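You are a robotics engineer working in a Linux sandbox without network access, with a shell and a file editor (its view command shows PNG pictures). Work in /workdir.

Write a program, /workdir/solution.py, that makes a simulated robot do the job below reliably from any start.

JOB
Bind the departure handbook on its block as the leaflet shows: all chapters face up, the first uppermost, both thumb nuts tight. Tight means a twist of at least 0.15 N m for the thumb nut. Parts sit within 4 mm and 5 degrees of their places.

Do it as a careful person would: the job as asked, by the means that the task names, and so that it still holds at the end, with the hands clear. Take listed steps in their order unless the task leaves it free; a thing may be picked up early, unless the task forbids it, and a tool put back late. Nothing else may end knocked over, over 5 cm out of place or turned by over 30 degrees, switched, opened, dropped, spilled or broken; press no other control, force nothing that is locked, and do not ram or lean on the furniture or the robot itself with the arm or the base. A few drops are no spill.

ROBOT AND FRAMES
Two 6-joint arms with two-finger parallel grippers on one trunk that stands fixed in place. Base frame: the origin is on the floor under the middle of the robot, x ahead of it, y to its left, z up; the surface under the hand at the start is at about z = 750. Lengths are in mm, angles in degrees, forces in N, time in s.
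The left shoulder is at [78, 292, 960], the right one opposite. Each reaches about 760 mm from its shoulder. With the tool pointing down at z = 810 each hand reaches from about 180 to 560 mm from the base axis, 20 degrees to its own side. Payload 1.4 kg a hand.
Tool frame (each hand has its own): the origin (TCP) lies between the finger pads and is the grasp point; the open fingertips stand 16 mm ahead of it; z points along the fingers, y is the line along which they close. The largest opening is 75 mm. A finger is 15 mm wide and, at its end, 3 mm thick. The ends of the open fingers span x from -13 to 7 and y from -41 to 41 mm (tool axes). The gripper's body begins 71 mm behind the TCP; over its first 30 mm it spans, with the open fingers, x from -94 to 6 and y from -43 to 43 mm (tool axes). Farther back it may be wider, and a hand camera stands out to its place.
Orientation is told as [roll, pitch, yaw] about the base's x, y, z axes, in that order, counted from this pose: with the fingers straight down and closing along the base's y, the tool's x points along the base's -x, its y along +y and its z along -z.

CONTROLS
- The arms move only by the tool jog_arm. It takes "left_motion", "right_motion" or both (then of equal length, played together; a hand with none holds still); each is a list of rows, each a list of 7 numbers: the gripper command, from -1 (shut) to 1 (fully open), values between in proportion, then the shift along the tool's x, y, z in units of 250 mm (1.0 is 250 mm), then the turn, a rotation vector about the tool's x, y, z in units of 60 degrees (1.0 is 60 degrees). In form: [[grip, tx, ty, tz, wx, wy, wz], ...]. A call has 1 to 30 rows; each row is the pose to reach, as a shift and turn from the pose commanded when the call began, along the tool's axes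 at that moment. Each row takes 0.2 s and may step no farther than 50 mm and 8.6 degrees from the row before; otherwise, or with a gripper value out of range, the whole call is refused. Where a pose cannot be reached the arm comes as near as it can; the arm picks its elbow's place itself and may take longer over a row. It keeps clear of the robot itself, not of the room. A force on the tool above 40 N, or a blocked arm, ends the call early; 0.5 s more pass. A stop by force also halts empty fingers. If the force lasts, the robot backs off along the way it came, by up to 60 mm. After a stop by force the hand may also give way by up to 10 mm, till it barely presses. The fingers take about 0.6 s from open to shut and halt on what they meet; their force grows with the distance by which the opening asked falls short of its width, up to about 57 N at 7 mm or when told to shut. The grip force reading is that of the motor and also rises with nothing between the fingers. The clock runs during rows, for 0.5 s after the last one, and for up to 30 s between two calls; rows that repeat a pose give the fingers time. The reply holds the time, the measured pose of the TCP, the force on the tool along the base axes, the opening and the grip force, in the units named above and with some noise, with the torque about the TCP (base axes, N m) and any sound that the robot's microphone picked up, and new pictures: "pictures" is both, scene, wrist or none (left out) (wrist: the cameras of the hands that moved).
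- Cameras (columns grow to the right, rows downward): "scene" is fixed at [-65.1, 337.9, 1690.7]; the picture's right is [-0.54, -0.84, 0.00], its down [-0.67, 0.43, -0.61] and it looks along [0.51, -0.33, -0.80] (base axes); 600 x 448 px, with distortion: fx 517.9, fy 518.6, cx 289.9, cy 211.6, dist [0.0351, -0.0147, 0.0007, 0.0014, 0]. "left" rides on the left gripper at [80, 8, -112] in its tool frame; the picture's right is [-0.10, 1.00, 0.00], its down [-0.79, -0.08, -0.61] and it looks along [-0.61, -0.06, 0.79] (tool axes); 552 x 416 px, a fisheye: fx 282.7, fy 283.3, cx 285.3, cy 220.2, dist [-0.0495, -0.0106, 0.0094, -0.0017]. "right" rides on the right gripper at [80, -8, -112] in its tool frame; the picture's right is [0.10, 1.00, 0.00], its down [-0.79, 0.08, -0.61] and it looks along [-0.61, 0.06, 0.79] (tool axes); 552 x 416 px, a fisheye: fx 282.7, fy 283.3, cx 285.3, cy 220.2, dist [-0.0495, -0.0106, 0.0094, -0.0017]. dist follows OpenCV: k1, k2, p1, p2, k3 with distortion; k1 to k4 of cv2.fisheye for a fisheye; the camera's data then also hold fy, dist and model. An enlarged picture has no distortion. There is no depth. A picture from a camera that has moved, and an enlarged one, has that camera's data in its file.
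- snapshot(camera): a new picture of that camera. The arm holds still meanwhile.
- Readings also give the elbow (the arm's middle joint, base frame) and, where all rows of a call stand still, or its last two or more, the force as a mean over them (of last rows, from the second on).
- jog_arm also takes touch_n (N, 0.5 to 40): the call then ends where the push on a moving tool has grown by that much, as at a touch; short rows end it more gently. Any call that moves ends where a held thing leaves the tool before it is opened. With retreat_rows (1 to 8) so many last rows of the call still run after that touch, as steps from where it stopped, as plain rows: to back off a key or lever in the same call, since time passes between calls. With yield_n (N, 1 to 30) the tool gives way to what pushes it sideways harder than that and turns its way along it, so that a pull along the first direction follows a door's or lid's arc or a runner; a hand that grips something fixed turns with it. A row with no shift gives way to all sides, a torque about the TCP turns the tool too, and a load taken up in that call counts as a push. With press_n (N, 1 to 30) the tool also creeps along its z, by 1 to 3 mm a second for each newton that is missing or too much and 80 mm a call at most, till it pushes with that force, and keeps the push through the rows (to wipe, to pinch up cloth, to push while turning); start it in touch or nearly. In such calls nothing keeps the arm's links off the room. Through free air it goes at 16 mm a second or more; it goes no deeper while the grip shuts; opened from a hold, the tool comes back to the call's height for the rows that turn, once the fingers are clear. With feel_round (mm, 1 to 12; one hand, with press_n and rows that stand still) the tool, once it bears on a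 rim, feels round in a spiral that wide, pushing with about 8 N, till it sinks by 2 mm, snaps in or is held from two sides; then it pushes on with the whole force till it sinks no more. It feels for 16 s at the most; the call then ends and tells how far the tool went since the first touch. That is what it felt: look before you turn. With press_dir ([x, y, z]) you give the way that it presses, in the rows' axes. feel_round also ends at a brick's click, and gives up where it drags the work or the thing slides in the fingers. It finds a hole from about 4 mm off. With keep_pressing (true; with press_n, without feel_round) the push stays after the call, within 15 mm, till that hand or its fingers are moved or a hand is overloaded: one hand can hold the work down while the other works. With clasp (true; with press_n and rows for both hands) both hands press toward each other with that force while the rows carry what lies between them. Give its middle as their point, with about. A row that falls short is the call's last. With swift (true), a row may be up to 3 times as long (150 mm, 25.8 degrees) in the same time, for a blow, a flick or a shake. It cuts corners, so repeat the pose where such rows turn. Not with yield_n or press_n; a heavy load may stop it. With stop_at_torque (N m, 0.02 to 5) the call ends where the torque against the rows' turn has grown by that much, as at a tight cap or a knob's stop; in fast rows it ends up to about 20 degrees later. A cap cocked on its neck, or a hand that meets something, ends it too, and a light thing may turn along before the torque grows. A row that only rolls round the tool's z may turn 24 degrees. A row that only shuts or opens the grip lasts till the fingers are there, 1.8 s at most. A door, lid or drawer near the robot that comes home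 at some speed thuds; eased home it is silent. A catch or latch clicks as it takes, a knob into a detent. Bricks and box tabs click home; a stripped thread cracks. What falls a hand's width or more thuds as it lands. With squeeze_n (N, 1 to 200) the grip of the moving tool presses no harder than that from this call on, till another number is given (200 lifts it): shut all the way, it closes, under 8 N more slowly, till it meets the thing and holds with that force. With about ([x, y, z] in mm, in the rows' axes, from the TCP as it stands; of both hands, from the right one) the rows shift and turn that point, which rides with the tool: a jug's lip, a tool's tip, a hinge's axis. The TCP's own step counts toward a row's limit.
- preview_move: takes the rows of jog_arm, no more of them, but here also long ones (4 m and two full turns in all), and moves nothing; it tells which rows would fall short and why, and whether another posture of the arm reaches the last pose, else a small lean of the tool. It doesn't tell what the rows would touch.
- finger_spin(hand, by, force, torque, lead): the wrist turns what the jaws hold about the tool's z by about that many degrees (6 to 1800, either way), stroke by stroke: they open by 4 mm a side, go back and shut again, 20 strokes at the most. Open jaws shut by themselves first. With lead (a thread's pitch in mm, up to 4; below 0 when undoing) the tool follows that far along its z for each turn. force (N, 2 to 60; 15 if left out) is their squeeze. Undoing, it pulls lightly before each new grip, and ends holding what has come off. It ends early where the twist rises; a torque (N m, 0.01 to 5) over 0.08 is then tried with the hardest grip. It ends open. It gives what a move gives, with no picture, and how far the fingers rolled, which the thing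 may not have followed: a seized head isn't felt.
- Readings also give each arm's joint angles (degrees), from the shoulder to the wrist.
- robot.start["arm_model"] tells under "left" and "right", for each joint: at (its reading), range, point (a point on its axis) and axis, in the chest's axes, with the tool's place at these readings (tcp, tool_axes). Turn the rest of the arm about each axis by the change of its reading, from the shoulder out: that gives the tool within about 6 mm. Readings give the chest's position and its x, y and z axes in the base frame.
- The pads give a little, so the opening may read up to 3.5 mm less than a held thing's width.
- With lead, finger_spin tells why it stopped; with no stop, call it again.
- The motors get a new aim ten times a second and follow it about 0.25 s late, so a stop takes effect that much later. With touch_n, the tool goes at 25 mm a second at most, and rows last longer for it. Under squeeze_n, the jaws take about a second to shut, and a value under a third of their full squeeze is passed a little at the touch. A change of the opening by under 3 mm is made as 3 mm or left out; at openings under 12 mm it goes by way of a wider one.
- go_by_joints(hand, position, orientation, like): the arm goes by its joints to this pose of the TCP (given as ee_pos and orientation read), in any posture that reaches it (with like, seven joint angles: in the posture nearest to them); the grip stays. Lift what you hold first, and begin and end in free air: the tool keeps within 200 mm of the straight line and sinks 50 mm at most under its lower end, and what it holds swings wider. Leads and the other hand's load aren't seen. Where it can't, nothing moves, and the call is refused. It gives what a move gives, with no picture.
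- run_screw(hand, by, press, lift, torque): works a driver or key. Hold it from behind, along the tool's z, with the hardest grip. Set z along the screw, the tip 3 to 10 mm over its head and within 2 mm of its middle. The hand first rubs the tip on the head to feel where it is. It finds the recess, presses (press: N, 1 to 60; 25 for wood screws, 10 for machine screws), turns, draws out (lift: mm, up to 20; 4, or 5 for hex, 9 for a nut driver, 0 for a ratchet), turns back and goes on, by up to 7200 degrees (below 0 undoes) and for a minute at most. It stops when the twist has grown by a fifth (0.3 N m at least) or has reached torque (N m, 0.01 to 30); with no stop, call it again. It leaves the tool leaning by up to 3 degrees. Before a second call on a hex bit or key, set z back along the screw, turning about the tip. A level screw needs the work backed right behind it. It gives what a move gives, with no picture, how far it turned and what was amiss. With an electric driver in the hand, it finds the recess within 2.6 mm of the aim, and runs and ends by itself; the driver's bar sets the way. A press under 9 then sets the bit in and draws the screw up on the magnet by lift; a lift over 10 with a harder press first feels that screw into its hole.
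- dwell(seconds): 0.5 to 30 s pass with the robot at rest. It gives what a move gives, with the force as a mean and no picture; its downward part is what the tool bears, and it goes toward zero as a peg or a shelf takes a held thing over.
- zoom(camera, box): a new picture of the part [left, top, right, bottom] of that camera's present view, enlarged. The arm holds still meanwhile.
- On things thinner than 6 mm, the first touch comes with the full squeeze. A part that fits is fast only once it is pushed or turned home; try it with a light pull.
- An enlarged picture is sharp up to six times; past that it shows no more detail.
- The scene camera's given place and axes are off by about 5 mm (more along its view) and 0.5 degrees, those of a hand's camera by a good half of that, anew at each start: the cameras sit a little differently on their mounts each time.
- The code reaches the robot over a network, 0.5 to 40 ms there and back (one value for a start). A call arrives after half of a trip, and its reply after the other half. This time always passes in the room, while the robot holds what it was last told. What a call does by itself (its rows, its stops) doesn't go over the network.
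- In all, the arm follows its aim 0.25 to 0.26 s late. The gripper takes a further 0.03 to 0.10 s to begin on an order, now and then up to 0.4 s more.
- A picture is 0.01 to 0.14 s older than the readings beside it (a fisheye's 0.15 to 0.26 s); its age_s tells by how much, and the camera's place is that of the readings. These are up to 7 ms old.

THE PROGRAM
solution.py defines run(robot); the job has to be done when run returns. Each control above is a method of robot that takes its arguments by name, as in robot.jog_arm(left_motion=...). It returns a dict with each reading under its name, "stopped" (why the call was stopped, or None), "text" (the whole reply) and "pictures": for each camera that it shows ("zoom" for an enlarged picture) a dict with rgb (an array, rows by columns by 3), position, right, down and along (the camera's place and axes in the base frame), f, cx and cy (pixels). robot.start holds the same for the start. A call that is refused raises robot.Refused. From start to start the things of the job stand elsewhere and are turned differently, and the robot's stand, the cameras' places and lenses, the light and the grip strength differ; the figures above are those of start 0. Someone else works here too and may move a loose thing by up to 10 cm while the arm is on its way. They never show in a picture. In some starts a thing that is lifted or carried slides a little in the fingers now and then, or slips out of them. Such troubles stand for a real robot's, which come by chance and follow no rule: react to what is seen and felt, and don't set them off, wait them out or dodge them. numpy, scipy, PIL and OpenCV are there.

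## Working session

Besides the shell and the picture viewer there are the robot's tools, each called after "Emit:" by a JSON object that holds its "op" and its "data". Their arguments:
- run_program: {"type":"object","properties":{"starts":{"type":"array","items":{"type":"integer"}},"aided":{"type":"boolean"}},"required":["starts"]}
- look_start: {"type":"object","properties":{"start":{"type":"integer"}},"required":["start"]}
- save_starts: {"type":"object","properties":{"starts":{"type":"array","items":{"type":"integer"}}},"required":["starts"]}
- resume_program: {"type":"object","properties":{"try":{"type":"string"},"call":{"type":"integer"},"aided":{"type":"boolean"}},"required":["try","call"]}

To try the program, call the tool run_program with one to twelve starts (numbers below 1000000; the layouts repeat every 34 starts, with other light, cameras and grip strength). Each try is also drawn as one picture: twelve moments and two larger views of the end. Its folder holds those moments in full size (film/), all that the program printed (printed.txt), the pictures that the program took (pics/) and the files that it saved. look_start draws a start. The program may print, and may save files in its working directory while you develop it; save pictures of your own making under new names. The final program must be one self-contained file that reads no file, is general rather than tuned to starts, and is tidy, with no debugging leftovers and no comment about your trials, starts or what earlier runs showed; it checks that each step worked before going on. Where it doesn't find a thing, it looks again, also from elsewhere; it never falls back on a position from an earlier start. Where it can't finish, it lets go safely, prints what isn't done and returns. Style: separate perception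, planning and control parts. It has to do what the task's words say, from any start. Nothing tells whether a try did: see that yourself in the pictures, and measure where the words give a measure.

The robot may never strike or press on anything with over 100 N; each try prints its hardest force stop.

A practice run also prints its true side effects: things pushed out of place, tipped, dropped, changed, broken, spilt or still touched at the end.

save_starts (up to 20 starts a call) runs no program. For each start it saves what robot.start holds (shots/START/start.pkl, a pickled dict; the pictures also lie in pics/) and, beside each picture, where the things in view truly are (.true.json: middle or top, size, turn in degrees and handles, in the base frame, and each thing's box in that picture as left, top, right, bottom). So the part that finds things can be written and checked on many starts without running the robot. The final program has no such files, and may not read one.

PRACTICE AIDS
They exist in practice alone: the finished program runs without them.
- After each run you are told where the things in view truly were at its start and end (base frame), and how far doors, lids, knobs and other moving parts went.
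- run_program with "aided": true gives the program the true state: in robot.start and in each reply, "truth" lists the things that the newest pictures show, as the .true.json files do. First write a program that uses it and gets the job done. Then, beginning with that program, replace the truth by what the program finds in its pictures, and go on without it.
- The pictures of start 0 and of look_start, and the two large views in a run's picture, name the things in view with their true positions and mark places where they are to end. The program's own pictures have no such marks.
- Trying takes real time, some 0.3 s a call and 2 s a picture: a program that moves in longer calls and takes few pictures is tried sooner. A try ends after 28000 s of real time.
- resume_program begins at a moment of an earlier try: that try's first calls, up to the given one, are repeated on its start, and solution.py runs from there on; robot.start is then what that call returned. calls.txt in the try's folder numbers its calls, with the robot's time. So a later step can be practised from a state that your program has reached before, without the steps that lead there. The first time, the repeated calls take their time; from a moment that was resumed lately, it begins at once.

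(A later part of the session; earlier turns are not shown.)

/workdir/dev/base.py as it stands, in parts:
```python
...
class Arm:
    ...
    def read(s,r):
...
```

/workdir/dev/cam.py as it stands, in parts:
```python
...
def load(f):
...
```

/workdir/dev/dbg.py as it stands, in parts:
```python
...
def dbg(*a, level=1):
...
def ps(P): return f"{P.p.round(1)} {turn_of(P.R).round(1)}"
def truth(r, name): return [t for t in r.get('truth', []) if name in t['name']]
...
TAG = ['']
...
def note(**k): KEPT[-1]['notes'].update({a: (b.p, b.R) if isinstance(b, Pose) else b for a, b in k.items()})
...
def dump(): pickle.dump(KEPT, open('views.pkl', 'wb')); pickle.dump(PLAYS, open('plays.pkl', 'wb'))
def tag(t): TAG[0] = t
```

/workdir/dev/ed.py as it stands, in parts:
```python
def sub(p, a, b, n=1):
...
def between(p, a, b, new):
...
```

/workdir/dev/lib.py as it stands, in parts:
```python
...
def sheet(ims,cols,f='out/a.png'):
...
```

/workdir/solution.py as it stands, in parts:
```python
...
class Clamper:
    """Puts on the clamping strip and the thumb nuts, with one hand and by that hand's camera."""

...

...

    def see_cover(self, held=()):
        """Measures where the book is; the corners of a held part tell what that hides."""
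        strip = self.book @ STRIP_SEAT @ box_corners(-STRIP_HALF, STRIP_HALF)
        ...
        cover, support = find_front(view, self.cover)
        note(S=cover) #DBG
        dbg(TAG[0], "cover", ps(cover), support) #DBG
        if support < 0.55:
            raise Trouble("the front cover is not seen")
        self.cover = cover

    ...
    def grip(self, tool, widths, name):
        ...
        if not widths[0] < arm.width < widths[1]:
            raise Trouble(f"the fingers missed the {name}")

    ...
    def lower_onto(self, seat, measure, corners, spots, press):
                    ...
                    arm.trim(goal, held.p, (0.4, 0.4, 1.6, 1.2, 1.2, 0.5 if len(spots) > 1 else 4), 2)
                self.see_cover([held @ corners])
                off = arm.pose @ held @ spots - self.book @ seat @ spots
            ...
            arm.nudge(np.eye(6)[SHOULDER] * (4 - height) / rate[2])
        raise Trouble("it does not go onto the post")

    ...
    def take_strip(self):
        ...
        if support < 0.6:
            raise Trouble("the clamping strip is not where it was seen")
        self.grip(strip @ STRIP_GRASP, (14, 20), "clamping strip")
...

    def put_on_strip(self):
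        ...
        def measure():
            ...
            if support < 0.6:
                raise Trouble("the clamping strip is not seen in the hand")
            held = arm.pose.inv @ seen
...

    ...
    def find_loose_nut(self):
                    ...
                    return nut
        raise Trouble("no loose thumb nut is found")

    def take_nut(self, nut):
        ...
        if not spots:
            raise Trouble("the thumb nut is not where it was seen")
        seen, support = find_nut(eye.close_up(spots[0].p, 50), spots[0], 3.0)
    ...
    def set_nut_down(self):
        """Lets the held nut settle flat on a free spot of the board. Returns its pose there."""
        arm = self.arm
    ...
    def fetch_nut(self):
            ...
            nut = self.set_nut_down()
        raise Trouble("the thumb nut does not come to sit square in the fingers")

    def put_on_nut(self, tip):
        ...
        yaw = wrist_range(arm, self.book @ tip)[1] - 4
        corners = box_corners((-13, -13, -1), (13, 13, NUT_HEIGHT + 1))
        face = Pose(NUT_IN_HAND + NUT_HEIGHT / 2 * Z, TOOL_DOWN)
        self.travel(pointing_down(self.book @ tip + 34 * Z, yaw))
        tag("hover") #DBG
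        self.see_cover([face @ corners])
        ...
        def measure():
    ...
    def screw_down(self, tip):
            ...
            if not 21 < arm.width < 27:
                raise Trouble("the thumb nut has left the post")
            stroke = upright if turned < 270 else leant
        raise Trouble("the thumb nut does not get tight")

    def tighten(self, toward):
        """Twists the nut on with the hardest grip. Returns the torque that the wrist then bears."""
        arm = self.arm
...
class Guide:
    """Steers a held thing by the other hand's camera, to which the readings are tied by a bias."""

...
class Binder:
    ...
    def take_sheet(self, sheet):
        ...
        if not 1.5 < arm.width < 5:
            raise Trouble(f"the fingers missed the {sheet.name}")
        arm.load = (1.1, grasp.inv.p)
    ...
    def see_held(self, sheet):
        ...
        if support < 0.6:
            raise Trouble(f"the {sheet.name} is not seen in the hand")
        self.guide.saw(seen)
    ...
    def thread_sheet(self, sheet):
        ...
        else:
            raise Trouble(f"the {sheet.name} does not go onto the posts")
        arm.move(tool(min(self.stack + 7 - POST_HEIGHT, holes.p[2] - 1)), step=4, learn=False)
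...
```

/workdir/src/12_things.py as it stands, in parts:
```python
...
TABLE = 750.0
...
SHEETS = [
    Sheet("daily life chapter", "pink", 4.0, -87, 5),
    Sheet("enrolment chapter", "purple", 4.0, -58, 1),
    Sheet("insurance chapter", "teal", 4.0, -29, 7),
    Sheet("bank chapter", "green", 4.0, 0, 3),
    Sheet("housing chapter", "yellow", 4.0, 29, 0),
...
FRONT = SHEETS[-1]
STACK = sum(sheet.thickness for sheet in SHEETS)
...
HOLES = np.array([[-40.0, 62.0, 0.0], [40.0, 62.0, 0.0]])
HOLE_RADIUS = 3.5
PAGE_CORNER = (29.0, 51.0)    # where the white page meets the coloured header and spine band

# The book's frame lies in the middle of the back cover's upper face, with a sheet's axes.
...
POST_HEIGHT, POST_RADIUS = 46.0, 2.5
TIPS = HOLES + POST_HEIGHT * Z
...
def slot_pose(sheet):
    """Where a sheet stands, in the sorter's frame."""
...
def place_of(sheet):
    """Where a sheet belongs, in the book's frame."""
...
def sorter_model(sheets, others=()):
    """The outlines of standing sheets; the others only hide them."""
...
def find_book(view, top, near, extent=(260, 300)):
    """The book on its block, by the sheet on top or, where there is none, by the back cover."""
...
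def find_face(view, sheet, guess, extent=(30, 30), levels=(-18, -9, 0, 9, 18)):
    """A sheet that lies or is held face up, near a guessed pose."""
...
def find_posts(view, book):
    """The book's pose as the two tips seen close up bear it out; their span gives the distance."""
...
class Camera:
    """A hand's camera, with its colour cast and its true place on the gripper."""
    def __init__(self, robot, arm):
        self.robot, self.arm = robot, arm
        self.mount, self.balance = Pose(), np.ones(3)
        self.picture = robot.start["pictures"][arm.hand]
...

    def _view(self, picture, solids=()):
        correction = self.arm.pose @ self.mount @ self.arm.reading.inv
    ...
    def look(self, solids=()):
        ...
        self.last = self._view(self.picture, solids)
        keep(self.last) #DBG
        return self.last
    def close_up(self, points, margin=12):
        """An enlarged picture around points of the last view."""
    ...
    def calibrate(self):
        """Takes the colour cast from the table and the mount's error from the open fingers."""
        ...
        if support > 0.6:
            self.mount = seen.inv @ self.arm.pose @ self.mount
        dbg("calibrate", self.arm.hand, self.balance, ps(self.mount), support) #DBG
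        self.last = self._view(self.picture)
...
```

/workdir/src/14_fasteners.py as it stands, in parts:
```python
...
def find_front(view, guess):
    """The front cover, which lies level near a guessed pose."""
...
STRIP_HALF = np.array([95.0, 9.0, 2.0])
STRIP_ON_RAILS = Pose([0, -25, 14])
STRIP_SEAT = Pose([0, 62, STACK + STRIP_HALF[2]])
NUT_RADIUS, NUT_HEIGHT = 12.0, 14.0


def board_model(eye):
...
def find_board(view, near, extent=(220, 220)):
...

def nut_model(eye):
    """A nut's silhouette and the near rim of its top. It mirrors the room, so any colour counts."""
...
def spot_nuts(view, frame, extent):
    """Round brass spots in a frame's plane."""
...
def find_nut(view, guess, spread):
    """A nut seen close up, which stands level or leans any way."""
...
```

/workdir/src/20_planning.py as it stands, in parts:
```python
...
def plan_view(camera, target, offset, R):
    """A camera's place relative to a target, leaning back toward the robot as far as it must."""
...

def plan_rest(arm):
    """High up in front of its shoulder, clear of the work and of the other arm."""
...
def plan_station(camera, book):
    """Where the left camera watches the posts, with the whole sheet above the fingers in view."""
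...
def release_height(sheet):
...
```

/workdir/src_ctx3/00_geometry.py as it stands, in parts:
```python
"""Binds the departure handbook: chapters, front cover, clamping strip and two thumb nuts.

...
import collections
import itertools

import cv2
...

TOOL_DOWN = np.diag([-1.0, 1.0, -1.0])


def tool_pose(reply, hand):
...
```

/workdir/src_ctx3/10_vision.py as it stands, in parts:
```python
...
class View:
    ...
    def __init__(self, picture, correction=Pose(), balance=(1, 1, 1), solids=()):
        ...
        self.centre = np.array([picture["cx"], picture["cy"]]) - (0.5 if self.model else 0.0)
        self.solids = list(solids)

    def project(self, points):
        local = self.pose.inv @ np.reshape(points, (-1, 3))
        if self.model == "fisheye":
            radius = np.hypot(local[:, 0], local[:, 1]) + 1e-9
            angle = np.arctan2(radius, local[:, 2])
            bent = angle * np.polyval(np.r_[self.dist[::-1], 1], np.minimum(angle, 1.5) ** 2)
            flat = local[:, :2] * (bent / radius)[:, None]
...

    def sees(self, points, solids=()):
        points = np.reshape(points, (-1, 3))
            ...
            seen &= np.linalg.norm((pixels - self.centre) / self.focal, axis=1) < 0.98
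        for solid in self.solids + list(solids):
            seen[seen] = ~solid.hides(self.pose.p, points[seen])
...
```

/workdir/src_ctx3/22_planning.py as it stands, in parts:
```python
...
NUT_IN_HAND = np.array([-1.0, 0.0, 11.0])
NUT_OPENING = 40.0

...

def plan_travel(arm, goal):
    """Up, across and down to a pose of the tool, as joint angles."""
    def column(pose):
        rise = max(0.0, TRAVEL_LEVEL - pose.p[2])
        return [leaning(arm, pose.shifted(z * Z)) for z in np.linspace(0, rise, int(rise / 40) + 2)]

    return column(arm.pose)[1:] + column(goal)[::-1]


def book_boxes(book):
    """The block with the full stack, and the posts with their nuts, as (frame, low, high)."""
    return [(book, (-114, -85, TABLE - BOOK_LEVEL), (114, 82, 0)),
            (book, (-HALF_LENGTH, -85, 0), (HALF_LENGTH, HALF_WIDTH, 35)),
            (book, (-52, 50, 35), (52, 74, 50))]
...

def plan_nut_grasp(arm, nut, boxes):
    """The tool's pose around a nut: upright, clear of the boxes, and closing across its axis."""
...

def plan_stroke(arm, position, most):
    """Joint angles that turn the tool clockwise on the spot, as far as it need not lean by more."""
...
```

View /workdir/out/a.png

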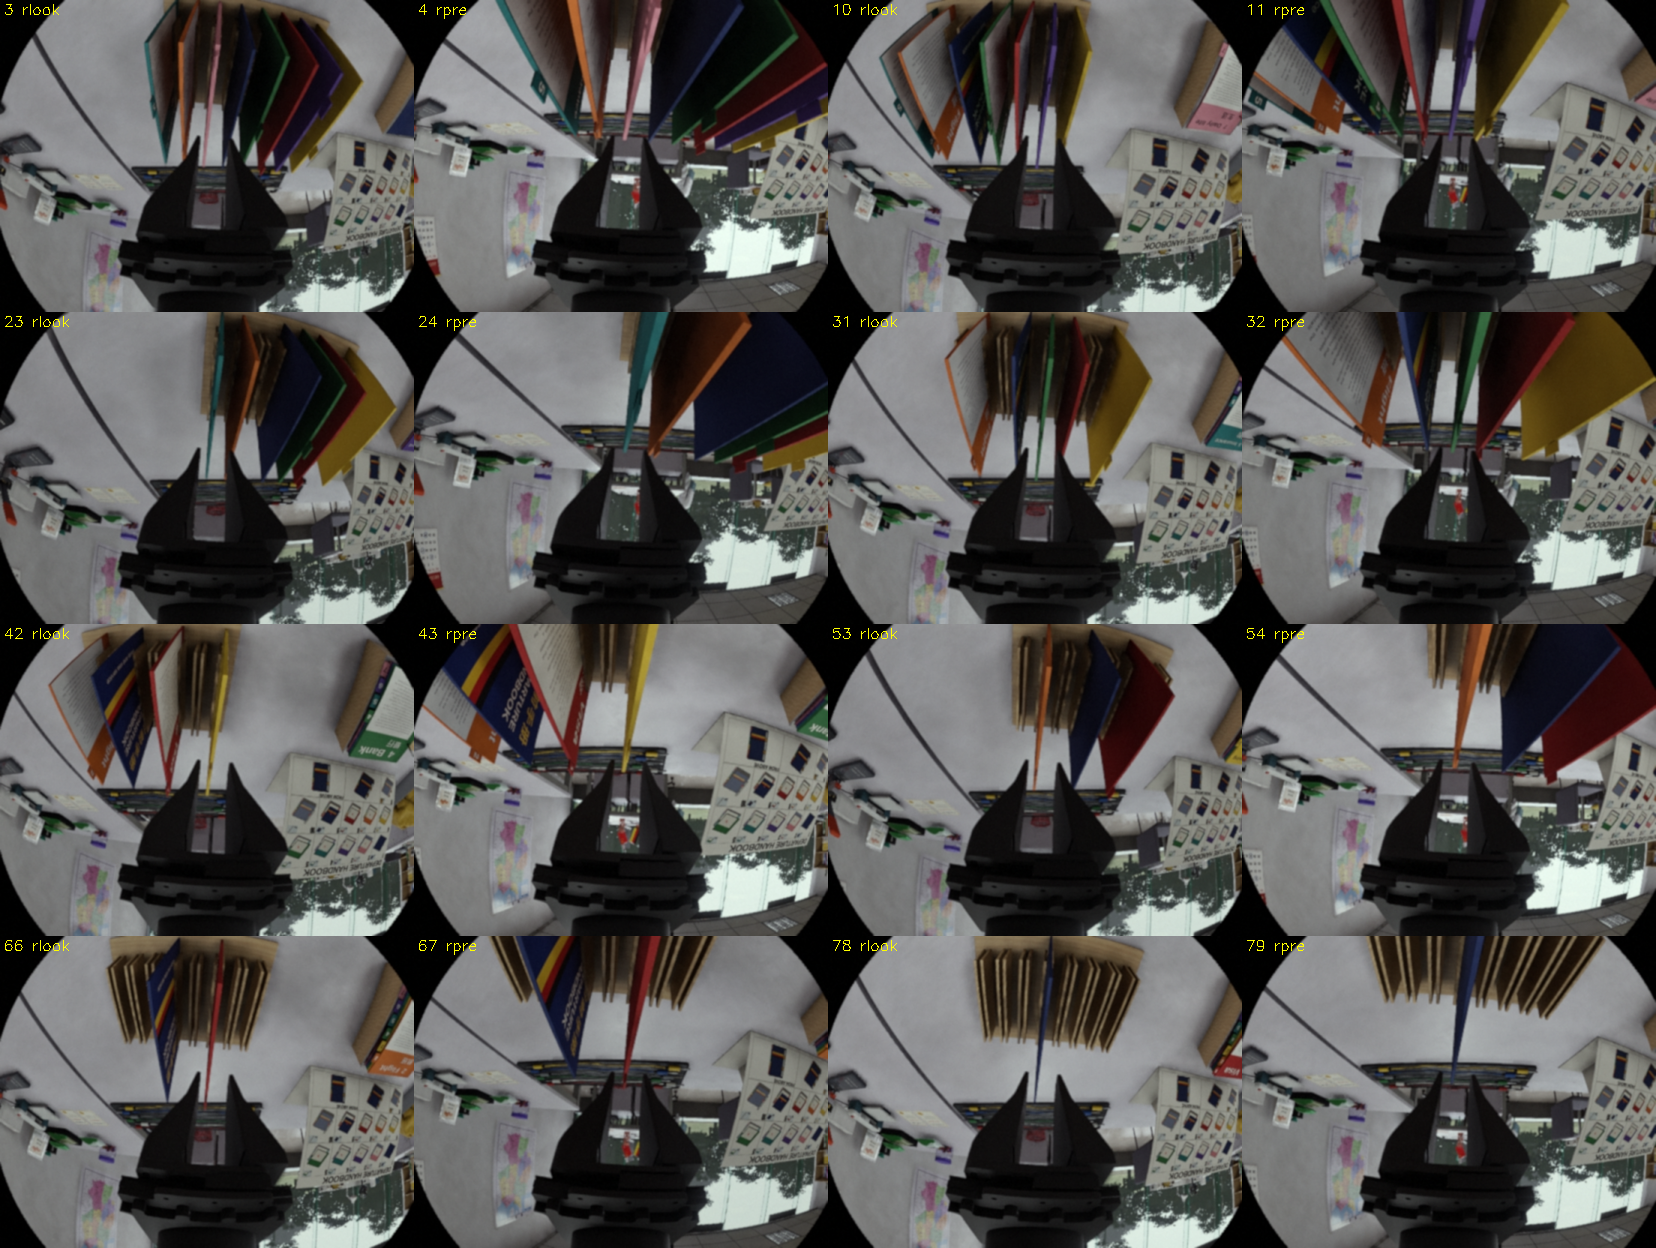

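```bash
cd /workdir && cat > src/34_stack.py <<'EOF'
class Guide:
    """Steers a held thing by the other hand's camera, to which the readings are tied by a bias."""

    def __init__(self, arm):
        self.arm, self.grasp = arm, Pose()
        self.shift, self.rotation = np.zeros(3), np.zeros(3)

    def tool_for(self, thing):
        tool = thing @ self.grasp
        return Pose(tool.p + self.shift, self.arm.slant @ turn(*self.rotation) @ tool.R)

    def expected(self):
        reading = self.arm.reading
        return Pose(reading.p - self.shift, turn(*-self.rotation) @ reading.R) @ self.grasp.inv

    def saw(self, thing):
        """Learns from where the thing is seen; a big surprise means that it slid in the fingers."""
        surprise = thing.inv @ self.expected()
        if np.hypot(*surprise.p[:2]) > 25 or abs(surprise.yaw) > 8:
            self.grasp = Pose(surprise.p * (1, 1, 0), turn(0, 0, surprise.yaw)) @ self.grasp
        self.shift, self.rotation = (thing @ self.grasp).way_to(self.arm.reading)


def locate(eye, lookouts, find, name):
    """Looks for a thing that stands level, from one place after another."""
    eye.arm.opening = Arm.WIDEST
    for target, height, pitch in lookouts:
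        eye.arm.move(plan_view(eye, target, height * Z, turn(0, -pitch, 0) @ TOOL_DOWN))
        tag("locate") #DBG
        pose, support = find(eye.look() if eye.calibrated else eye.calibrate())
        dbg(name, ps(pose), support) #DBG
        if support > 0.55:
            return eye.arm.level(pose)
    raise Trouble(f"the {name} is not found")


class Stacker:
    """Threads the sheets onto the posts: the right hand carries, the left hand's camera guides."""

    BOOK_LOOKOUTS = [((x, y, 800), 300, 5) for x, y in ((300, 270), (330, 120), (380, 340), (240, 190))]
    SORTER_LOOKOUTS = [((x, y, 900), 220, 10) for x, y in ((270, -250), (300, -130), (300, -400))]
    AIMS = np.array([[0, -0.6, 0], [0, -1.3, 0], [0.7, -0.4, 0], [-0.7, -0.4, 0], [0, 0.3, 0]])

    def __init__(self, watcher, eye):
        self.watcher, self.eye, self.arm = watcher, eye, eye.arm
        self.guide = Guide(self.arm)
        self.book = self.sorter = self.top = None

    def survey(self):
        for arm in (self.watcher.arm, self.arm):
            if arm.pose.p[2] < 990:
                arm.move(Pose([*arm.pose.p[:2], 1000], turn(0, -10, 0) @ TOOL_DOWN))
        self.find_sorter(SHEETS)
        self.watch_book()

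    def find_sorter(self, standing):
        self.sorter = locate(self.eye, self.SORTER_LOOKOUTS,
                             lambda view: find_sorter(view, standing, (460, -250)), "sorter")

    def watch_book(self):
        """Finds the book and brings the left hand's camera over its posts."""
        eye, arm = self.watcher, self.watcher.arm
        book = locate(eye, self.BOOK_LOOKOUTS, lambda view: find_book(view, self.top, (460, 170)), "book")
        arm.move(plan_station(eye, book))
        arm.relax()
        tag("station") #DBG
        book, support = find_book(eye.look(), self.top, book.p, (40, 40))
        dbg("book", ps(book), support) #DBG
        if support < 0.5:
            raise Trouble("the book is not where it was seen")
        self.book = arm.level(book)

    def sees_posts(self):
        tag("posts") #DBG
        book, score = find_posts(self.watcher.close_up(self.book @ TIPS, 16), self.book)
        note(book=book) #DBG
        dbg("posts", ps(self.book.inv @ book), score) #DBG
        if score > 0.7:
            self.book = book
        return score > 0.7

    def see_standing(self, sheet, spread):
        """Measures the sorter anew, and where the sheet stands in it."""
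        view, others = self.eye.look(), SHEETS[SHEETS.index(sheet) + 1:]
        sorter, support = fit_edges(view, sorter_model([sheet, *others]), self.sorter, (16, 10, 6, 3), spread)
        own, own_support = fit_edges(view, sorter_model([sheet], others), sorter, (24, 12, 6, 3),
                                     (0.1, 4, 1, 0.3, 0.3, 1))
        note(S=sorter, k=SHEETS.index(sheet)) #DBG
        dbg("sorter", ps(sorter), support, ps(sorter.inv @ own), own_support) #DBG
        if min(support, own_support) < 0.45:
            self.sorter = None
            raise Trouble(f"the {sheet.name} is not seen in its slot")
        return sorter, own @ slot_pose(sheet)

    def take_sheet(self, sheet):
        arm, others = self.arm, SHEETS[SHEETS.index(sheet) + 1:]
        if not self.sorter:
            self.find_sorter([sheet, *others])
        grasp = self.guide.grasp = plan_sheet_grasp(arm, sheet, self.book, self.sorter, others)
        arm.opening = 20
        arm.move(plan_slot_view(self.eye, self.sorter, sheet), step=35, swing=7)
        tag("rlook") #DBG
        self.sorter = arm.level(self.see_standing(sheet, (8, 8, 5, 1, 1.5, 2))[0])
        above = (self.sorter @ slot_pose(sheet) @ grasp).shifted(52 * Z)
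        arm.move(above)
        arm.settle(above, tries=2)
        tag("rpre") #DBG
        hold = self.see_standing(sheet, (3, 4, 3, 0.5, 0.7, 1))[1] @ grasp
        arm.move(hold, step=12)
        arm.trim(hold, np.zeros(3), (3, 1.5, 3, 1, 1.5, 1), 3)
        arm.set_opening(0)
        dbg("shut", arm.width, arm.force) #DBG
        if not 1.5 < arm.width < 5:
            arm.set_opening(20)
            raise Trouble(f"the fingers missed the {sheet.name}")
        arm.load = (SHEET_WEIGHT, grasp.inv.p)
        arm.move(hold.shifted(180 * Z), step=16)

    def see_held(self, sheet):
        """The middle between the held sheet's holes, on its lower face, relative to the tips."""
        seen, support = find_face(self.watcher.look(), sheet, self.guide.expected())
        note(S=seen, k=SHEETS.index(sheet), book=self.book, q=self.arm.q, grasp=self.guide.grasp) #DBG
        if support < 0.6:
            raise Trouble(f"the {sheet.name} is not seen in the hand")
        self.guide.saw(seen)
        holes = (self.book.inv @ seen @ Pose([0, 62, -sheet.thickness / 2])).shifted(-TIPS.mean(0))
        dbg(TAG[0], self.arm.reply["time_s"], ps(holes), support, "bias", self.guide.shift.round(1), self.guide.rotation.round(1)) #DBG
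        return holes

    def tool_over_posts(self, sheet, height, shift=(0, 0, 0)):
        return self.guide.tool_for(sheet_over_posts(self.book, sheet, height).shifted(shift))

    def carry_to_posts(self, sheet):
        stages = ((150, -130), (85, -45), (38, -24))
        self.arm.move(*(self.tool_over_posts(sheet, height, y * Y) for height, y in stages), step=15, swing=4)
        tag("hover") #DBG
        self.see_held(sheet)
        if not self.sees_posts():
            raise Trouble("the posts are not where they were seen")

    def thread(self, sheet):
        """Aligns the holes over the tips and dips the sheet by the wrist, till it sinks onto them."""
        arm, point = self.arm, self.guide.grasp.inv @ HOLES.mean(0)
        rate = arm.jacobian(point)[:3, WRIST]
        slope, wrist = rate / rate[2] * (1, 1, 0), np.eye(6)[WRIST] / rate[2]
        aims = itertools.cycle(self.AIMS)
        aim = next(aims)
        arm.move(self.tool_over_posts(sheet, 18), self.tool_over_posts(sheet, 6, aim + 7.5 * slope), step=6, swing=2)
        for attempt in range(24):
            tag("align") #DBG
            holes = self.see_held(sheet)
            landing = holes @ (HOLES * X) - HOLES * X - (holes.p[2] + 1.5) * slope - aim
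            miss = np.linalg.norm(landing[:, :2], axis=1).max()
            dbg('   miss', landing[:, :2].ravel().round(1)) #DBG
            goal = self.tool_over_posts(sheet, 5, aim + 6.5 * slope)
            if miss > 10:
                arm.move(goal.shifted(3 * Z), step=5, swing=2)
            elif not 1.5 < holes.p[2] < 10 or miss > 1.0 + 0.03 * attempt:
                arm.trim(goal, point, (0.45, 0.45, 2, 2, 1.2, 0.5), 1)
            else:
                arm.follow(np.linspace(arm.q, arm.q - (holes.p[2] + 10) * wrist, 7)[1:], learn=False)
                tag("down") #DBG
                holes = self.see_held(sheet)
                if holes.p[2] < -3:
                    return holes.p[2]
                arm.nudge((5 - holes.p[2]) * wrist)
                aim = next(aims)
        raise Trouble(f"the {sheet.name} does not go onto the posts")

    def release(self):
        arm = self.arm
        arm.set_opening(16)
        arm.move(*way_out(arm.pose, self.book), step=8, swing=3)
        arm.move(plan_rise(arm), step=35)

    def put_on(self, sheet):
        if not self.arm.holding:
            self.take_sheet(sheet)
        self.carry_to_posts(sheet)
        height = min(release_height(sheet), self.thread(sheet) - 1)
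        self.arm.move(self.tool_over_posts(sheet, height), step=4, learn=False)
        self.release()

    def lies_in_place(self, sheet):
        tag("check") #DBG
        seen, support = find_face(self.watcher.look(), sheet, self.book @ place_of(sheet))
        note(S=seen, k=SHEETS.index(sheet)) #DBG
        dbg("lies", ps((self.book @ place_of(sheet)).inv @ seen), support) #DBG
        if support > 0.55 and self.sees_posts() and seen.sits_at(self.book @ place_of(sheet)):
            self.top = sheet
        return self.top is sheet

    def recover(self):
        """Lifts the right hand clear and makes sure of the book's place."""
        if not self.arm.holding:
            self.arm.set_opening(20)
        self.arm.move(plan_rise(self.arm), step=12)
        self.watcher.look()
        if self.book and not self.sees_posts():
            self.watch_book()

    def finish(self):
        """Parks the right hand; a sheet that it still holds is laid on the book first."""
        if self.arm.holding:
            self.arm.move(self.tool_over_posts(FRONT, 30, -20 * Y), self.tool_over_posts(FRONT, -8, -20 * Y), step=8)
            self.release()
        self.arm.opening = Arm.WIDEST
        self.arm.move(plan_rise(self.arm), plan_rest(self.arm), step=35, swing=7)


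EOF
cat > src/38_clamp.py <<'EOF'
class Clamper:
    """Puts on the clamping strip and the thumb nuts, with one hand and by that hand's camera."""

    # Where to look for loose parts, from the book's middle, and where to aim, from a post.
    LOOKOUTS = [(-50, 200), (40, 230), (-150, 200), (-50, 340), (-130, 40), (40, 60), (-90, -140)]
    AIMS = np.array([[0, 0, 0], [0, 0, 0], [0, 1.3, 0], [0, -1.3, 0], [1.3, 0, 0], [-1.3, 0, 0],
                     [1.7, 1.7, 0], [-1.7, -1.7, 0], [1.7, -1.7, 0], [-1.7, 1.7, 0]])
    TIGHT = 0.25      # N m, well above the 0.15 asked for
    CLUTCH = 16.0     # N; fingers that squeeze no harder slip on a nut before its thread suffers

    def __init__(self, eye):
        self.eye, self.arm = eye, eye.arm
        self.cover = self.board = self.overview = None
        self.book_in_cover = place_of(FRONT).inv
        self.tight = set()

    @property
    def book(self):
        return self.cover @ self.book_in_cover

    def travel(self, goal):
        pace = dict(step=16, swing=4) if self.arm.holding else dict(step=35, swing=7)
        self.arm.move(*plan_travel(self.arm, goal), **pace)

    def see_cover(self, held=()):
        """Measures where the book is; the corners of a held part tell what that hides."""
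        strip = self.book @ STRIP_SEAT @ box_corners(-STRIP_HALF, STRIP_HALF)
        view = self.eye.look([Solid(strip)] + [Solid(self.arm.pose @ corners) for corners in held])
        cover, support = find_front(view, self.cover)
        note(S=cover) #DBG
        dbg(TAG[0], "cover", ps(cover), support) #DBG
        if support < 0.55:
            raise Trouble("the front cover is not seen")
        self.cover = cover

    def arrive(self, goal, held=()):
        """Goes to a pose over the book and takes the tool's true tilt from the cover."""
        self.travel(goal)
        tag("arrive") #DBG
        self.see_cover(held)
        self.cover = self.arm.level(self.cover)
        self.see_cover(held)

    def search(self, find, name):
        """Looks over the table from one place after another, till find(view) gives a pose."""
        self.arm.opening = NUT_OPENING
        for x, y in self.LOOKOUTS:
            self.travel(self.arm.pose_at(plan_view(self.eye, self.book @ (x, y, -55), 300 * Z, TOOL_DOWN)))
            tag("round") #DBG
            view = self.overview = self.eye.look()
            board, support = find_board(view.behind(book_boxes(self.book)), self.book @ (0, 230, 0))
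            dbg("board", ps(board), support) #DBG
            if support > 0.55:
                self.board = board
            found = find(view)
            if found:
                return found
        raise Trouble(f"no {name} is found")

    def grip(self, tool, widths, name, squeeze=200):
        arm = self.arm
        arm.move(leaning(arm, tool), step=8)
        arm.trim(tool, NUT_IN_HAND, (1.5, 1.5, 1.5, 0.7, 0.7, 1.5), 3)
        arm.set_opening(0, squeeze_n=squeeze)
        dbg("shut", arm.width, ps(tool.inv @ arm.pose)) #DBG
        if not widths[0] < arm.width < widths[1]:
            self.let_go()
            raise Trouble(f"the fingers missed the {name}")

    def let_go(self, opening=NUT_OPENING):
        self.arm.set_opening(opening)
        self.arm.move(leaning(self.arm, self.arm.pose.shifted(35 * Z)), step=10)

    def lower_onto(self, seat, measure, corners, holes, press):
        """Lowers a held part onto the posts, pressing with some newtons.

        measure() gives the pose of its lower face in the hand, and seat is that face's pose on the
        tips, in the book's frame. Its corners and holes are given in that face's frame.
        """
        arm = self.arm
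        for aim in self.AIMS:
            held = measure()
            rate = arm.jacobian(held.p)[:3, SHOULDER]
            slope, shoulder = rate / rate[2], np.eye(6)[SHOULDER]
            for attempt in range(8):
                tag("align") #DBG
                goal = (self.book @ seat).shifted(aim + 3.5 * slope) @ held.inv
                if np.linalg.norm(goal.p - arm.pose.p) > 7:
                    arm.move(leaning(arm, goal.shifted(2 * slope)), step=8)
                else:
                    arm.trim(goal, held.p, (0.4, 0.4, 1.6, 1.2, 1.2, 0.5 if len(holes) > 1 else 4), 2)
                self.see_cover([held @ corners])
                off = arm.pose @ held @ holes - self.book @ seat @ holes
                miss = np.linalg.norm(off - off[:, 2:] * slope - aim, axis=1).max()
                dbg("  off", off.ravel(), "miss", miss) #DBG
                if 0.8 < off[:, 2].min() < 8 and miss < 0.7 + 0.05 * attempt:
                    break
            dip = -(off[:, 2].mean() + 8) / rate[2] + arm.lead_for(arm.q, -press * Z, held.p)[SHOULDER]
            arm.follow(np.linspace(arm.q, arm.q + dip * shoulder, 8)[1:], learn=False)
            tag("down") #DBG
            self.see_cover([held @ corners])
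            height = (arm.pose @ held.p - self.book @ seat.p)[2]
            dbg("DOWN", aim, arm.pose @ held.p - self.book @ seat.p, arm.force) #DBG
            if height < -4.5:
                return
            arm.nudge((4 - height) / rate[2] * shoulder)
        raise Trouble("it does not go onto the post")

    def recover(self):
        if not self.arm.holding:
            self.arm.set_opening(NUT_OPENING)
        self.travel(self.arm.pose.shifted(max(1.0, TRAVEL_LEVEL - self.arm.pose.p[2]) * Z))

    def finish(self):
        """Parks the hand; a part that it still holds is laid on the front cover first."""
        if self.arm.holding:
            self.travel(pointing_down(self.cover @ (0, 0, 21), 0))
            self.let_go()
        self.arm.opening = Arm.WIDEST
        self.arm.move(plan_rise(self.arm), plan_rest(self.arm), step=35, swing=7)

    # ---- the clamping strip ----

    def find_loose_strip(self, view):
        if self.board:
            strip, support = find_strip_on_rails(view, self.board)
            dbg("strip", ps(strip), support) #DBG
            if support > 0.6:
                return strip
        return None

    def take_strip(self):
        strip = self.search(self.find_loose_strip, "clamping strip")
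        self.travel((strip @ STRIP_GRASP).shifted(35 * Z))
        tag("strip") #DBG
        strip, support = find_strip(self.eye.look(), strip)
        note(S=strip) #DBG
        dbg("strip", ps(strip), support) #DBG
        if support < 0.6:
            raise Trouble("the clamping strip is not where it was seen")
        self.arm.move((strip @ STRIP_GRASP).shifted(18 * Z), step=10)
        self.grip(strip @ STRIP_GRASP, (14, 20), "clamping strip")

    def see_held_strip(self):
        """The pose of the held strip's lower face in the tool's frame."""
        arm = self.arm
        strip, _ = find_strip(self.eye.last.behind([]), arm.pose @ STRIP_GRASP.inv)
        view = self.eye.close_up(strip @ (HOLES * X), 24)
        strip, support = fit_edges(view, strip_model, strip, (16, 10, 6, 3), (3, 2, 3, 0.5, 1.5, 2))
        note(S=strip) #DBG
        dbg("held", ps(arm.pose.inv @ strip @ STRIP_GRASP), support) #DBG
        if support < 0.6:
            raise Trouble("the clamping strip is not seen in the hand")
        return arm.pose.inv @ strip @ Pose(-STRIP_HALF * Z)

    def put_on_strip(self):
        if not self.arm.holding:
            self.take_strip()
        corners = box_corners(-STRIP_HALF - 1, STRIP_HALF + 1)
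        held, seat = [STRIP_GRASP.inv @ corners], Pose(TIPS.mean(0))
        self.arrive((self.book @ seat @ STRIP_GRASP).shifted((0, 62, 16)), held)
        book, score = find_posts(self.eye.close_up(self.book @ TIPS, 24), self.book)
        note(book=book) #DBG
        dbg("posts", ps(self.cover.inv @ book), score, turn_of(self.arm.slant)) #DBG
        if score < 0.7:
            raise Trouble("the posts are not seen")
        self.book_in_cover = self.cover.inv @ book
        self.arm.move((self.book @ seat @ STRIP_GRASP).shifted(12 * Z), step=12)
        self.see_cover(held)
        self.lower_onto(seat, self.see_held_strip, corners + STRIP_HALF * Z, HOLES * X, 0.5)
        self.let_go(34)

    def strip_lies_in_place(self):
        self.arrive((self.book @ STRIP_SEAT @ STRIP_GRASP).shifted(45 * Z))
        strip, support = find_strip(self.eye.last.behind([]), self.book @ STRIP_SEAT)
        note(S=strip) #DBG
        dbg("strip lies", ps((self.book @ STRIP_SEAT).inv @ strip), support) #DBG
        return support > 0.5 and strip.sits_at(self.book @ STRIP_SEAT)

    # ---- the thumb nuts ----

    def find_loose_nut(self, view):
        table = Pose([*(view.pose.p[:2] + (50, 0)), TABLE + 11])
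        spots = spot_nuts(view.behind(book_boxes(self.book)), table, (170, 200))
        spots += spot_nuts(view.behind(book_boxes(self.book)[-1:]), self.cover @ Pose(11 * Z), (105, 74))
        for spot in spots:
            nut, support = find_nut(self.eye.close_up(spot.p, 40), spot, 4.0)
            note(S=nut) #DBG
            dbg("nut", nut.p, tilt_of(nut), support) #DBG
            if support > 0.55:
                return nut
        return None

    def take_nut(self, nut):
        """Picks up a nut. Returns its pose in the hand."""
        arm, eye = self.arm, self.eye
        arm.opening = NUT_OPENING
        yaw = plan_nut_heading(arm, nut, book_boxes(self.book) + (board_boxes(self.board) if self.board else []))
        self.travel(around_nut(arm, nut, yaw).shifted(30 * Z))
        tag("nut") #DBG
        fits = [find_nut(eye.close_up(spot.p, 70), spot, 3.0) for spot in spot_nuts(eye.look(), Pose(nut.p), (20, 20))[:1]]
        if not fits or fits[0][1] < 0.4:
            raise Trouble("the thumb nut is not where it was seen")
        nut = fits[0][0]
        tool = around_nut(arm, nut, yaw)
        note(S=nut) #DBG
        dbg("nut", nut.p, tilt_of(nut), fits[0][1], "yaw", yaw, "lean", tilt_of(tool)) #DBG
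        arm.move(leaning(arm, tool.shifted(18 * Z)), step=10)
        self.grip(tool, NUT_WIDTHS, "thumb nut")
        return arm.pose.inv @ nut

    def see_held_nut(self):
        """The pose of the held nut's lower face in the tool's frame."""
        arm = self.arm
        guess = Pose(arm.pose @ NUT_IN_HAND)
        nut, support = find_nut(self.eye.close_up(guess.p, 56), guess, 3.0)
        held = arm.pose.inv @ nut
        note(S=nut) #DBG
        dbg("held", held.p, tilt_of(held), support) #DBG
        if support < 0.4 or tilt_of(held) > 7 or np.linalg.norm(held.p - NUT_IN_HAND) > 5:
            self.set_nut_down(held if support > 0.4 else Pose(NUT_IN_HAND, turn(0, 30, 0)))
            raise Trouble("the thumb nut does not sit square in the fingers")
        return Pose(held @ (-NUT_HEIGHT / 2 * Z), TOOL_DOWN)

    def set_nut_down(self, held):
        """Lets the held nut settle flat on a free spot of the board. Returns its pose there."""
        spots = self.board @ patch((-70, 24), (70, 24), 10) if self.board else self.cover @ [1.5 * Z]
        taken = [self.overview.share(spot + patch((-30, -30), (30, 30), 3, 10), "brass") for spot in spots]
        spot = spots[np.argmin(1000 * np.array(taken) + 0.02 * np.abs(spots[:, 0] - 400))]
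        tool = plan_set_down(self.arm, spot, held)
        tag("setdown") #DBG
        self.travel(tool.shifted(20 * Z))
        self.arm.move(leaning(self.arm, tool), step=6)
        self.let_go()
        return Pose(spot + NUT_HEIGHT / 2 * Z)

    def fetch_nut(self):
        """Takes a nut; one that leans, or that the hand reaches only leaning, is taken twice."""
        nut = self.search(self.find_loose_nut, "loose thumb nut")
        for _ in range(3):
            held = self.take_nut(nut)
            if tilt_of(held) < 10 and tilt_of(self.arm.pose) < 2:
                return
            nut = self.set_nut_down(held)
        raise Trouble("the thumb nut does not come to sit square in the fingers")

    def over_post(self, post, height):
        """The tool's pose at the start of a stroke, with the held nut's middle over a tip."""
        tip = self.book @ TIPS[post]
        return pointing_down(tip + height * Z, wrist_range(self.arm, tip)[1] - 4) @ Pose(-NUT_IN_HAND)

    def nut_height(self, post):
        """How far the nut on a post stands above its seat, or None where there is none."""
        self.arrive(self.over_post(post, 32))
        seat = self.book @ Pose(HOLES[post] + NUT_SEAT * Z)
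        view = self.eye.close_up(seat.p, 60)
        nut, support = best_of(fit_edges(view, nut_model, seat @ Pose(z * Z), (24, 14, 8, 5), (0.7, 0.7, 4, 2, 2, 1))
                               for z in (0, 5, 10))
        note(S=nut) #DBG
        dbg("seated", ps(seat.inv @ nut), support) #DBG
        return (seat.inv @ nut).p[2] if support > 0.5 else None

    def set_nut_on(self, post):
        corners = box_corners((-13, -13, -1), (13, 13, NUT_HEIGHT + 1))
        hover = self.over_post(post, 23)
        self.arrive(hover, [Pose(NUT_IN_HAND + NUT_HEIGHT / 2 * Z, TOOL_DOWN) @ corners])
        seat = Pose(TIPS[post], turn(0, 0, heading(hover) - self.book.yaw))
        self.lower_onto(seat, self.see_held_nut, corners, np.zeros((1, 3)), 4.0)

    def put_on_nut(self, post):
        height = self.nut_height(post) if post in self.begun and not self.arm.holding else None
        if height is None:
            if not self.arm.holding:
                self.fetch_nut()
            self.begun.add(post)
            self.set_nut_on(post)
        else:
            self.grip(self.over_post(post, NUT_SEAT - POST_HEIGHT + height + 2), NUT_WIDTHS, "thumb nut", self.CLUTCH)
        try:
            self.screw_down(post)
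        finally:
            self.let_go()
        self.tight.add(post)

    def screw_down(self, post):
        """Turns the gripped nut stroke by stroke till it is tight."""
        arm, position = self.arm, self.book @ TIPS[post] + 10 * Z
        upright, leant = plan_stroke(arm, position, 2), plan_stroke(arm, position, 10)
        stroke, turned, frictions = upright, 0.0, [0.09]
        arm.play([arm.aim], squeeze_n=self.CLUTCH)
        while turned < 10 * 360:
            arm.follow([(2 * arm.q + stroke[1]) / 3] + stroke[1:], learn=False, swift=True)
            turned += stroke[0][5] - stroke[-1][5]
            twist = arm.moment[2] - np.mean(frictions)
            dbg("stroke", round(turned), twist, arm.width, arm.pose.p - position, arm.moment, round(time.time()) % 10000, [(t["centre"], t["yaw"], t["tilt"]) for t in truth(arm.reply, "nut") if t["centre"][2] > 800]) #DBG
            if turned > QUICK: return #DBG
            arm.set_opening(NUT_OPENING)
            arm.follow([(2 * arm.q + stroke[-2]) / 3] + stroke[-2::-1], swift=True)
            frictions.append(-arm.moment[2])
            if twist > 0.15 or turned > 7 * 360:
                if self.tighten(upright[1]) - np.mean(frictions) > self.TIGHT:
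                    return
                arm.set_opening(NUT_OPENING)
                arm.move(stroke[0])
            arm.set_opening(0, squeeze_n=self.CLUTCH)
            if not NUT_WIDTHS[0] < arm.width < NUT_WIDTHS[1]:
                raise Trouble("the thumb nut has left the post")
            stroke = upright if turned < 270 else leant
        raise Trouble("the thumb nut does not get tight")

    def tighten(self, toward):
        """Twists the nut on with the hardest grip. Returns the torque that the wrist then bears."""
        arm = self.arm
        arm.set_opening(0, squeeze_n=200)
        arm.move(toward, swing=4, learn=False)
        arm.wait()
        dbg("tighten", arm.moment, (arm.aim - arm.aim_for(arm.q)).round(1), [(t["centre"], t["yaw"], t["tilt"]) for t in truth(arm.reply, "nut") if t["centre"][2] > 800]) #DBG
        return arm.moment[2]

    def nut_sits_tight(self, post):
        height = self.nut_height(post) if post in self.tight else None
        if QUICK < 2000: return height is not None #DBG
        return height is not None and height < 3


EOF
cat > src/40_job.py <<'EOF'
# ======================================================================================
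# The job
# ======================================================================================

TRIES = 5
Step = collections.namedtuple("Step", "name worker act check")


def plan_job(stacker, clamper):
    def hand_over():
        stacker.finish()
        clamper.cover = stacker.book @ place_of(FRONT)

    steps = [Step("find the sorter and the book", stacker, stacker.survey, stacker.sees_posts)]
    steps += [Step(f"put on the {sheet.name}", stacker, partial(stacker.put_on, sheet),
                   partial(stacker.lies_in_place, sheet)) for sheet in SHEETS]
    steps += [Step("take the right hand away", stacker, hand_over, lambda: clamper.cover),
              Step("put on the clamping strip", clamper, clamper.put_on_strip, clamper.strip_lies_in_place)]
    steps += [Step(f"screw on the {name} thumb nut", clamper, partial(clamper.put_on_nut, post),
                   partial(clamper.nut_sits_tight, post)) for post, name in enumerate(("near", "far"))]
    return steps


def carry_out(step):
    """Tries a step till its check passes. Returns whether it did."""
    dbg("=====", step.name, step.worker.arm.reply["time_s"], round(time.time() - T0)) #DBG
    for attempt in range(TRIES):
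        try:
            if attempt:
                step.worker.recover()
                if step.check():
                    return True
            step.act()
            if step.check():
                return True
            raise Trouble("the result does not look right")
        except Trouble as trouble:
            print(f"Could not {step.name} at try {attempt + 1}: {trouble}")
            dbg("TROUBLE", trouble) #DBG
    return False


def run(robot):
    left, right = (Camera(robot, Arm(robot, hand)) for hand in ("left", "right"))
    stacker, clamper = Stacker(left, right), Clamper(left)
    steps = plan_job(stacker, clamper)
    steps = HOOK(robot, stacker, clamper, steps) #DBG
    undone = list(itertools.dropwhile(carry_out, steps))
    for worker in (stacker, clamper):
        try:
            worker.finish()
        except Trouble as trouble:
            print(f"Could not park the {worker.arm.hand} hand: {trouble}")
    print("Not done: " + "; ".join(step.name for step in undone) if undone else "The handbook is bound.")
EOF
python3 - <<'EOF'
exec(open('/workdir/dev/ed.py').read())
sub('src/38_clamp.py','self.tight = set()','self.begun, self.tight = set(), set()')
sub('src/34_stack.py','''    def sees_posts(self):
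''','''    def sees_posts(self):
        if not self.book:
            return False
''')
p='src/00_geometry.py'
sub(p,'import itertools\n','import copy\nimport itertools\nfrom functools import partial\n')
sub(p,'''

TOOL_DOWN = np''','''
    def sits_at(self, place):
        """Whether it is within 4 mm and 5 degrees of a place."""
        return bool((np.linalg.norm(self.way_to(place), axis=1) < (4, 5)).all())


def tilt_of(pose):
    """How far a frame's z axis is from the vertical, up or down."""
    return 90 - abs(angle_between(pose.R[:, 2], Z) - 90)


TOOL_DOWN = np''')
p='src/10_vision.py'
sub(p,'''        self.solids = list(solids)
''','''        self.solids = list(solids)

    def behind(self, boxes):
        """The same view, with boxes (frame, low, high) in its way as well."""
        view = copy.copy(self)
        view.solids = self.solids + [Solid(frame @ box_corners(*box)) for frame, *box in boxes]
        return view
''')
sub(p,'def sees(self, points, solids=()):','def sees(self, points):')
sub(p,'for solid in self.solids + list(solids):','for solid in self.solids:')
p='src/12_things.py'
sub(p,'HOLE_RADIUS = 3.5\n','HOLE_RADIUS = 3.5\nSHEET_WEIGHT = 1.1\n')
between(p,'    def _view(self, picture, solids','        keep(self.last) #DBG','''    def _view(self, picture):
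        correction = self.arm.pose @ self.mount @ self.arm.reading.inv
        return View(picture, correction, self.balance, self.arm.solids())

    def look(self):
        self.picture = self.robot.snapshot(camera=self.arm.hand)["pictures"][self.arm.hand]
        self.last = self._view(self.picture)
''')
sub(p,'self.mount, self.balance = Pose(), np.ones(3)','self.mount, self.balance, self.calibrated = Pose(), np.ones(3), False')
sub(p,'            self.mount = seen.inv @ self.arm.pose @ self.mount\n','            self.mount, self.calibrated = seen.inv @ self.arm.pose @ self.mount, True\n')
p='src/14_fasteners.py'
sub(p,'NUT_RADIUS, NUT_HEIGHT = 12.0, 14.0\n','NUT_RADIUS, NUT_HEIGHT = 12.0, 14.0\nNUT_SEAT = STACK + 2 * STRIP_HALF[2] + NUT_HEIGHT / 2\n')
sub(p,'def nut_model(','''def find_strip(view, guess, extent=(24, 24), yaws=range(-6, 7, 2)):
    """The strip near a guessed pose, by its grey face with the two holes."""
    around = patch(-STRIP_HALF[:2] - 6, STRIP_HALF[:2] + 6, 1.0)
    inside = (np.abs(around) <= STRIP_HALF).all(1)
    hole = np.hypot(np.abs(around[:, 0]) - HOLES[1, 0], around[:, 1]) < HOLE_RADIUS
    pattern = [(around[inside & ~hole], "grey", 1.0), (around[~inside], "grey", -0.8),
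               (around[hole], "grey", -0.3)]
    face = Pose(STRIP_HALF * Z)
    moved = search_plane(view, pattern, guess @ face, extent, yaws, 1.5)[0][0] @ face.inv
    return best_of(fit_edges(view, strip_model, start, (16, 10, 6, 3), (4, 4, 3, 0.5, 1.5, 2))
                   for start in (moved, guess))


def find_strip_on_rails(view, board):
    """The strip on the rails along either side of the board."""
    return best_of(find_strip(view, board @ Pose(STRIP_ON_RAILS * (1, side, 1)), (15, 15))
                   for side in (1, -1))


def nut_model(''')
sub(p,'STRIP_ON_RAILS = Pose([0, -25, 14])','STRIP_ON_RAILS = np.array([0.0, -25.0, 14.0])')
p='src/38_clamp.py'
s=open(p).read().replace('.behind([])','');open(p,'w').write(s)
between(p,'    def see_cover','        note(S=cover)','''    def see_cover(self, held=None):
        """Measures where the book is. A held part's box, in the tool's frame, hides some of it."""
        boxes = [(self.book @ STRIP_SEAT, -STRIP_HALF, STRIP_HALF)]
        if held:
            boxes.append((self.arm.pose @ held[0], *held[1:]))
        cover, support = find_front(self.eye.look().behind(boxes), self.cover)
''')
sub(p,'def arrive(self, goal, held=()):','def arrive(self, goal, held=None):')
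sub(p,'def lower_onto(self, seat, measure, corners, holes, press):','def lower_onto(self, seat, measure, box, holes, press):')
sub(p,'Its corners and holes are given','Its box and holes are given')
sub(p,'self.see_cover([held @ corners])','self.see_cover((held, *box))',2)
sub(p,'''        corners = box_corners(-STRIP_HALF - 1, STRIP_HALF + 1)
        held, seat = [STRIP_GRASP.inv @ corners], Pose(TIPS.mean(0))
''','''        box = np.array([-STRIP_HALF - 1, STRIP_HALF + 1])
        held, seat = (STRIP_GRASP.inv, *box), Pose(TIPS.mean(0))
''')
sub(p,'corners + STRIP_HALF * Z, HOLES','box + STRIP_HALF * Z, HOLES')
sub(p,'''        corners = box_corners((-13, -13, -1), (13, 13, NUT_HEIGHT + 1))
        hover = self.over_post(post, 23)
        self.arrive(hover, [Pose(NUT_IN_HAND + NUT_HEIGHT / 2 * Z, TOOL_DOWN) @ corners])
''','''        box, hover = ((-13, -13, -1), (13, 13, NUT_HEIGHT + 1)), self.over_post(post, 23)
        self.arrive(hover, (Pose(NUT_IN_HAND + NUT_HEIGHT / 2 * Z, TOOL_DOWN), *box))
''')
sub(p,'self.see_held_nut, corners,','self.see_held_nut, box,')
p='src/20_planning.py'
sub(p,'def plan_rest(','''def plan_slot_view(camera, sorter, sheet):
    """Where the right camera looks along a standing sheet."""
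    return plan_view(camera, sorter @ (slot_pose(sheet).p * Y), sorter.R @ (-185, -8, 150),
                     sorter.R @ turn(0, -24, 0) @ TOOL_DOWN)


def plan_rise(arm, level=990.0):
    """The pose straight above the tool's, as near to a level as the arm reaches."""
    for rise in np.arange(level - arm.pose.p[2], 0, -15):
        if arm.solve(arm.pose.shifted(rise * Z))[1] < 0.1:
            return arm.pose.shifted(rise * Z)
    return arm.pose


def plan_rest(''')
p='src/22_planning.py'
sub(p,'NUT_OPENING = 40.0','NUT_OPENING, NUT_WIDTHS = 40.0, (21.0, 27.0)')
between(p,'def plan_travel','def book_boxes','''def plan_travel(arm, goal):
    """Up, across and down to a pose of the tool, as joint angles; a near one is reached directly."""
    def column(pose):
        rise = max(0.0, TRAVEL_LEVEL - pose.p[2])
        return [leaning(arm, pose.shifted(z * Z)) for z in np.linspace(0, rise, int(rise / 40) + 2)]

    shift, rotation = arm.pose.way_to(goal)
    if np.hypot(*shift[:2]) < 12 and abs(shift[2]) < 40 and np.linalg.norm(rotation) < 40:
        return [leaning(arm, goal)]
    return column(arm.pose)[1:] + column(goal)[::-1]


''')
between(p,'def plan_nut_grasp','def plan_stroke','''def around_nut(arm, nut, yaw):
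    """The tool's pose that grips a nut; a leaning one is gripped higher, over what it leans on."""
    R = arm.pose_at(leaning(arm, pointing_down(nut.p + 20 * Z, yaw))).R
    rise = 3.5 * (tilt_of(nut) > 10) + 0.1 * tilt_of(Pose(R=R))
    return Pose(nut.p + rise * Z, R) @ Pose(-NUT_IN_HAND)


def plan_nut_heading(arm, nut, boxes):
    """The heading to grip a nut at: upright, clear of the boxes, and closing across its axis."""
    options = []
    for yaw in np.linspace(*wrist_range(arm, nut.p), 41)[1:-1]:
        try:
            tool = around_nut(arm, nut, yaw)
        except Trouble:
            continue
        askew = abs(angle_between(tool.R[:, 1], nut.R[:, 2]) - 90)
        score = hand_clearance(tool, NUT_OPENING, boxes) - 1.5 * max(askew - 3, 0)
        options.append((yaw, score - 0.4 * tilt_of(tool) - 0.01 * abs(yaw - 50)))
    if not options:
        raise Trouble("a thumb nut lies out of reach")
    return best_of(options)[0]


def plan_set_down(arm, spot, held):
    """The tool's pose that brings a held nut's lowest point just over a spot."""
    R = around_nut(arm, Pose(spot), np.clip(heading(arm.pose), *np.add(wrist_range(arm, spot), (8, -8)))).R
    tilt = np.radians(tilt_of(Pose(R=R) @ held))
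    depth = NUT_RADIUS * np.sin(tilt) + NUT_HEIGHT / 2 * np.cos(tilt)
    return Pose(spot + (depth + 1.5) * Z, R) @ Pose(-held.p * (1, 0, 1))


''')
EOF
cat >> dev/dbg.py <<'EOF'
QUICK = 1e9
T0 = time.time()
def HOOK(robot, stacker, clamper, steps): return steps
_run = run
def run(robot):
    try: PRE(robot); _run(robot)
    finally: dump()
def PRE(robot): pass
EOF
cat > dev/resume.py <<'EOF'
# define N (start), and HOOK; makes robot.start complete in a resume
def PRE(robot):
    s=pickle.load(open(f'/workdir/shots/{N}/start.pkl','rb'))
    st=dict(s);st.update(robot.dwell(seconds=0.5));st['pictures']={}
    for h in ('left','right'):
        p=dict(s['pictures'][h]);T=tool_pose(st,h)@tool_pose(s,h).inv
        p['position']=T@p['position']
        for k in ('right','down','along'):p[k]=T.R@p[k]
        st['pictures'][h]=p
    robot.start=st
EOF
cat > dev/e13.py <<'EOF'
N=3;QUICK=300
def HOOK(robot,S,C,steps):
    S.book=Pose((409,117,813));C.arm.slant=turn(-.3,-1.9,0);C.eye.mount=Pose([4,2.5,-7.7],turn(0,.2,0));C.eye.balance=np.array([.93,.99,.94]);S.arm.opening=16
    return steps[9:]
EOF
./build.sh dev/resume.py dev/e13.py
```

```text
1838 solution.py
```

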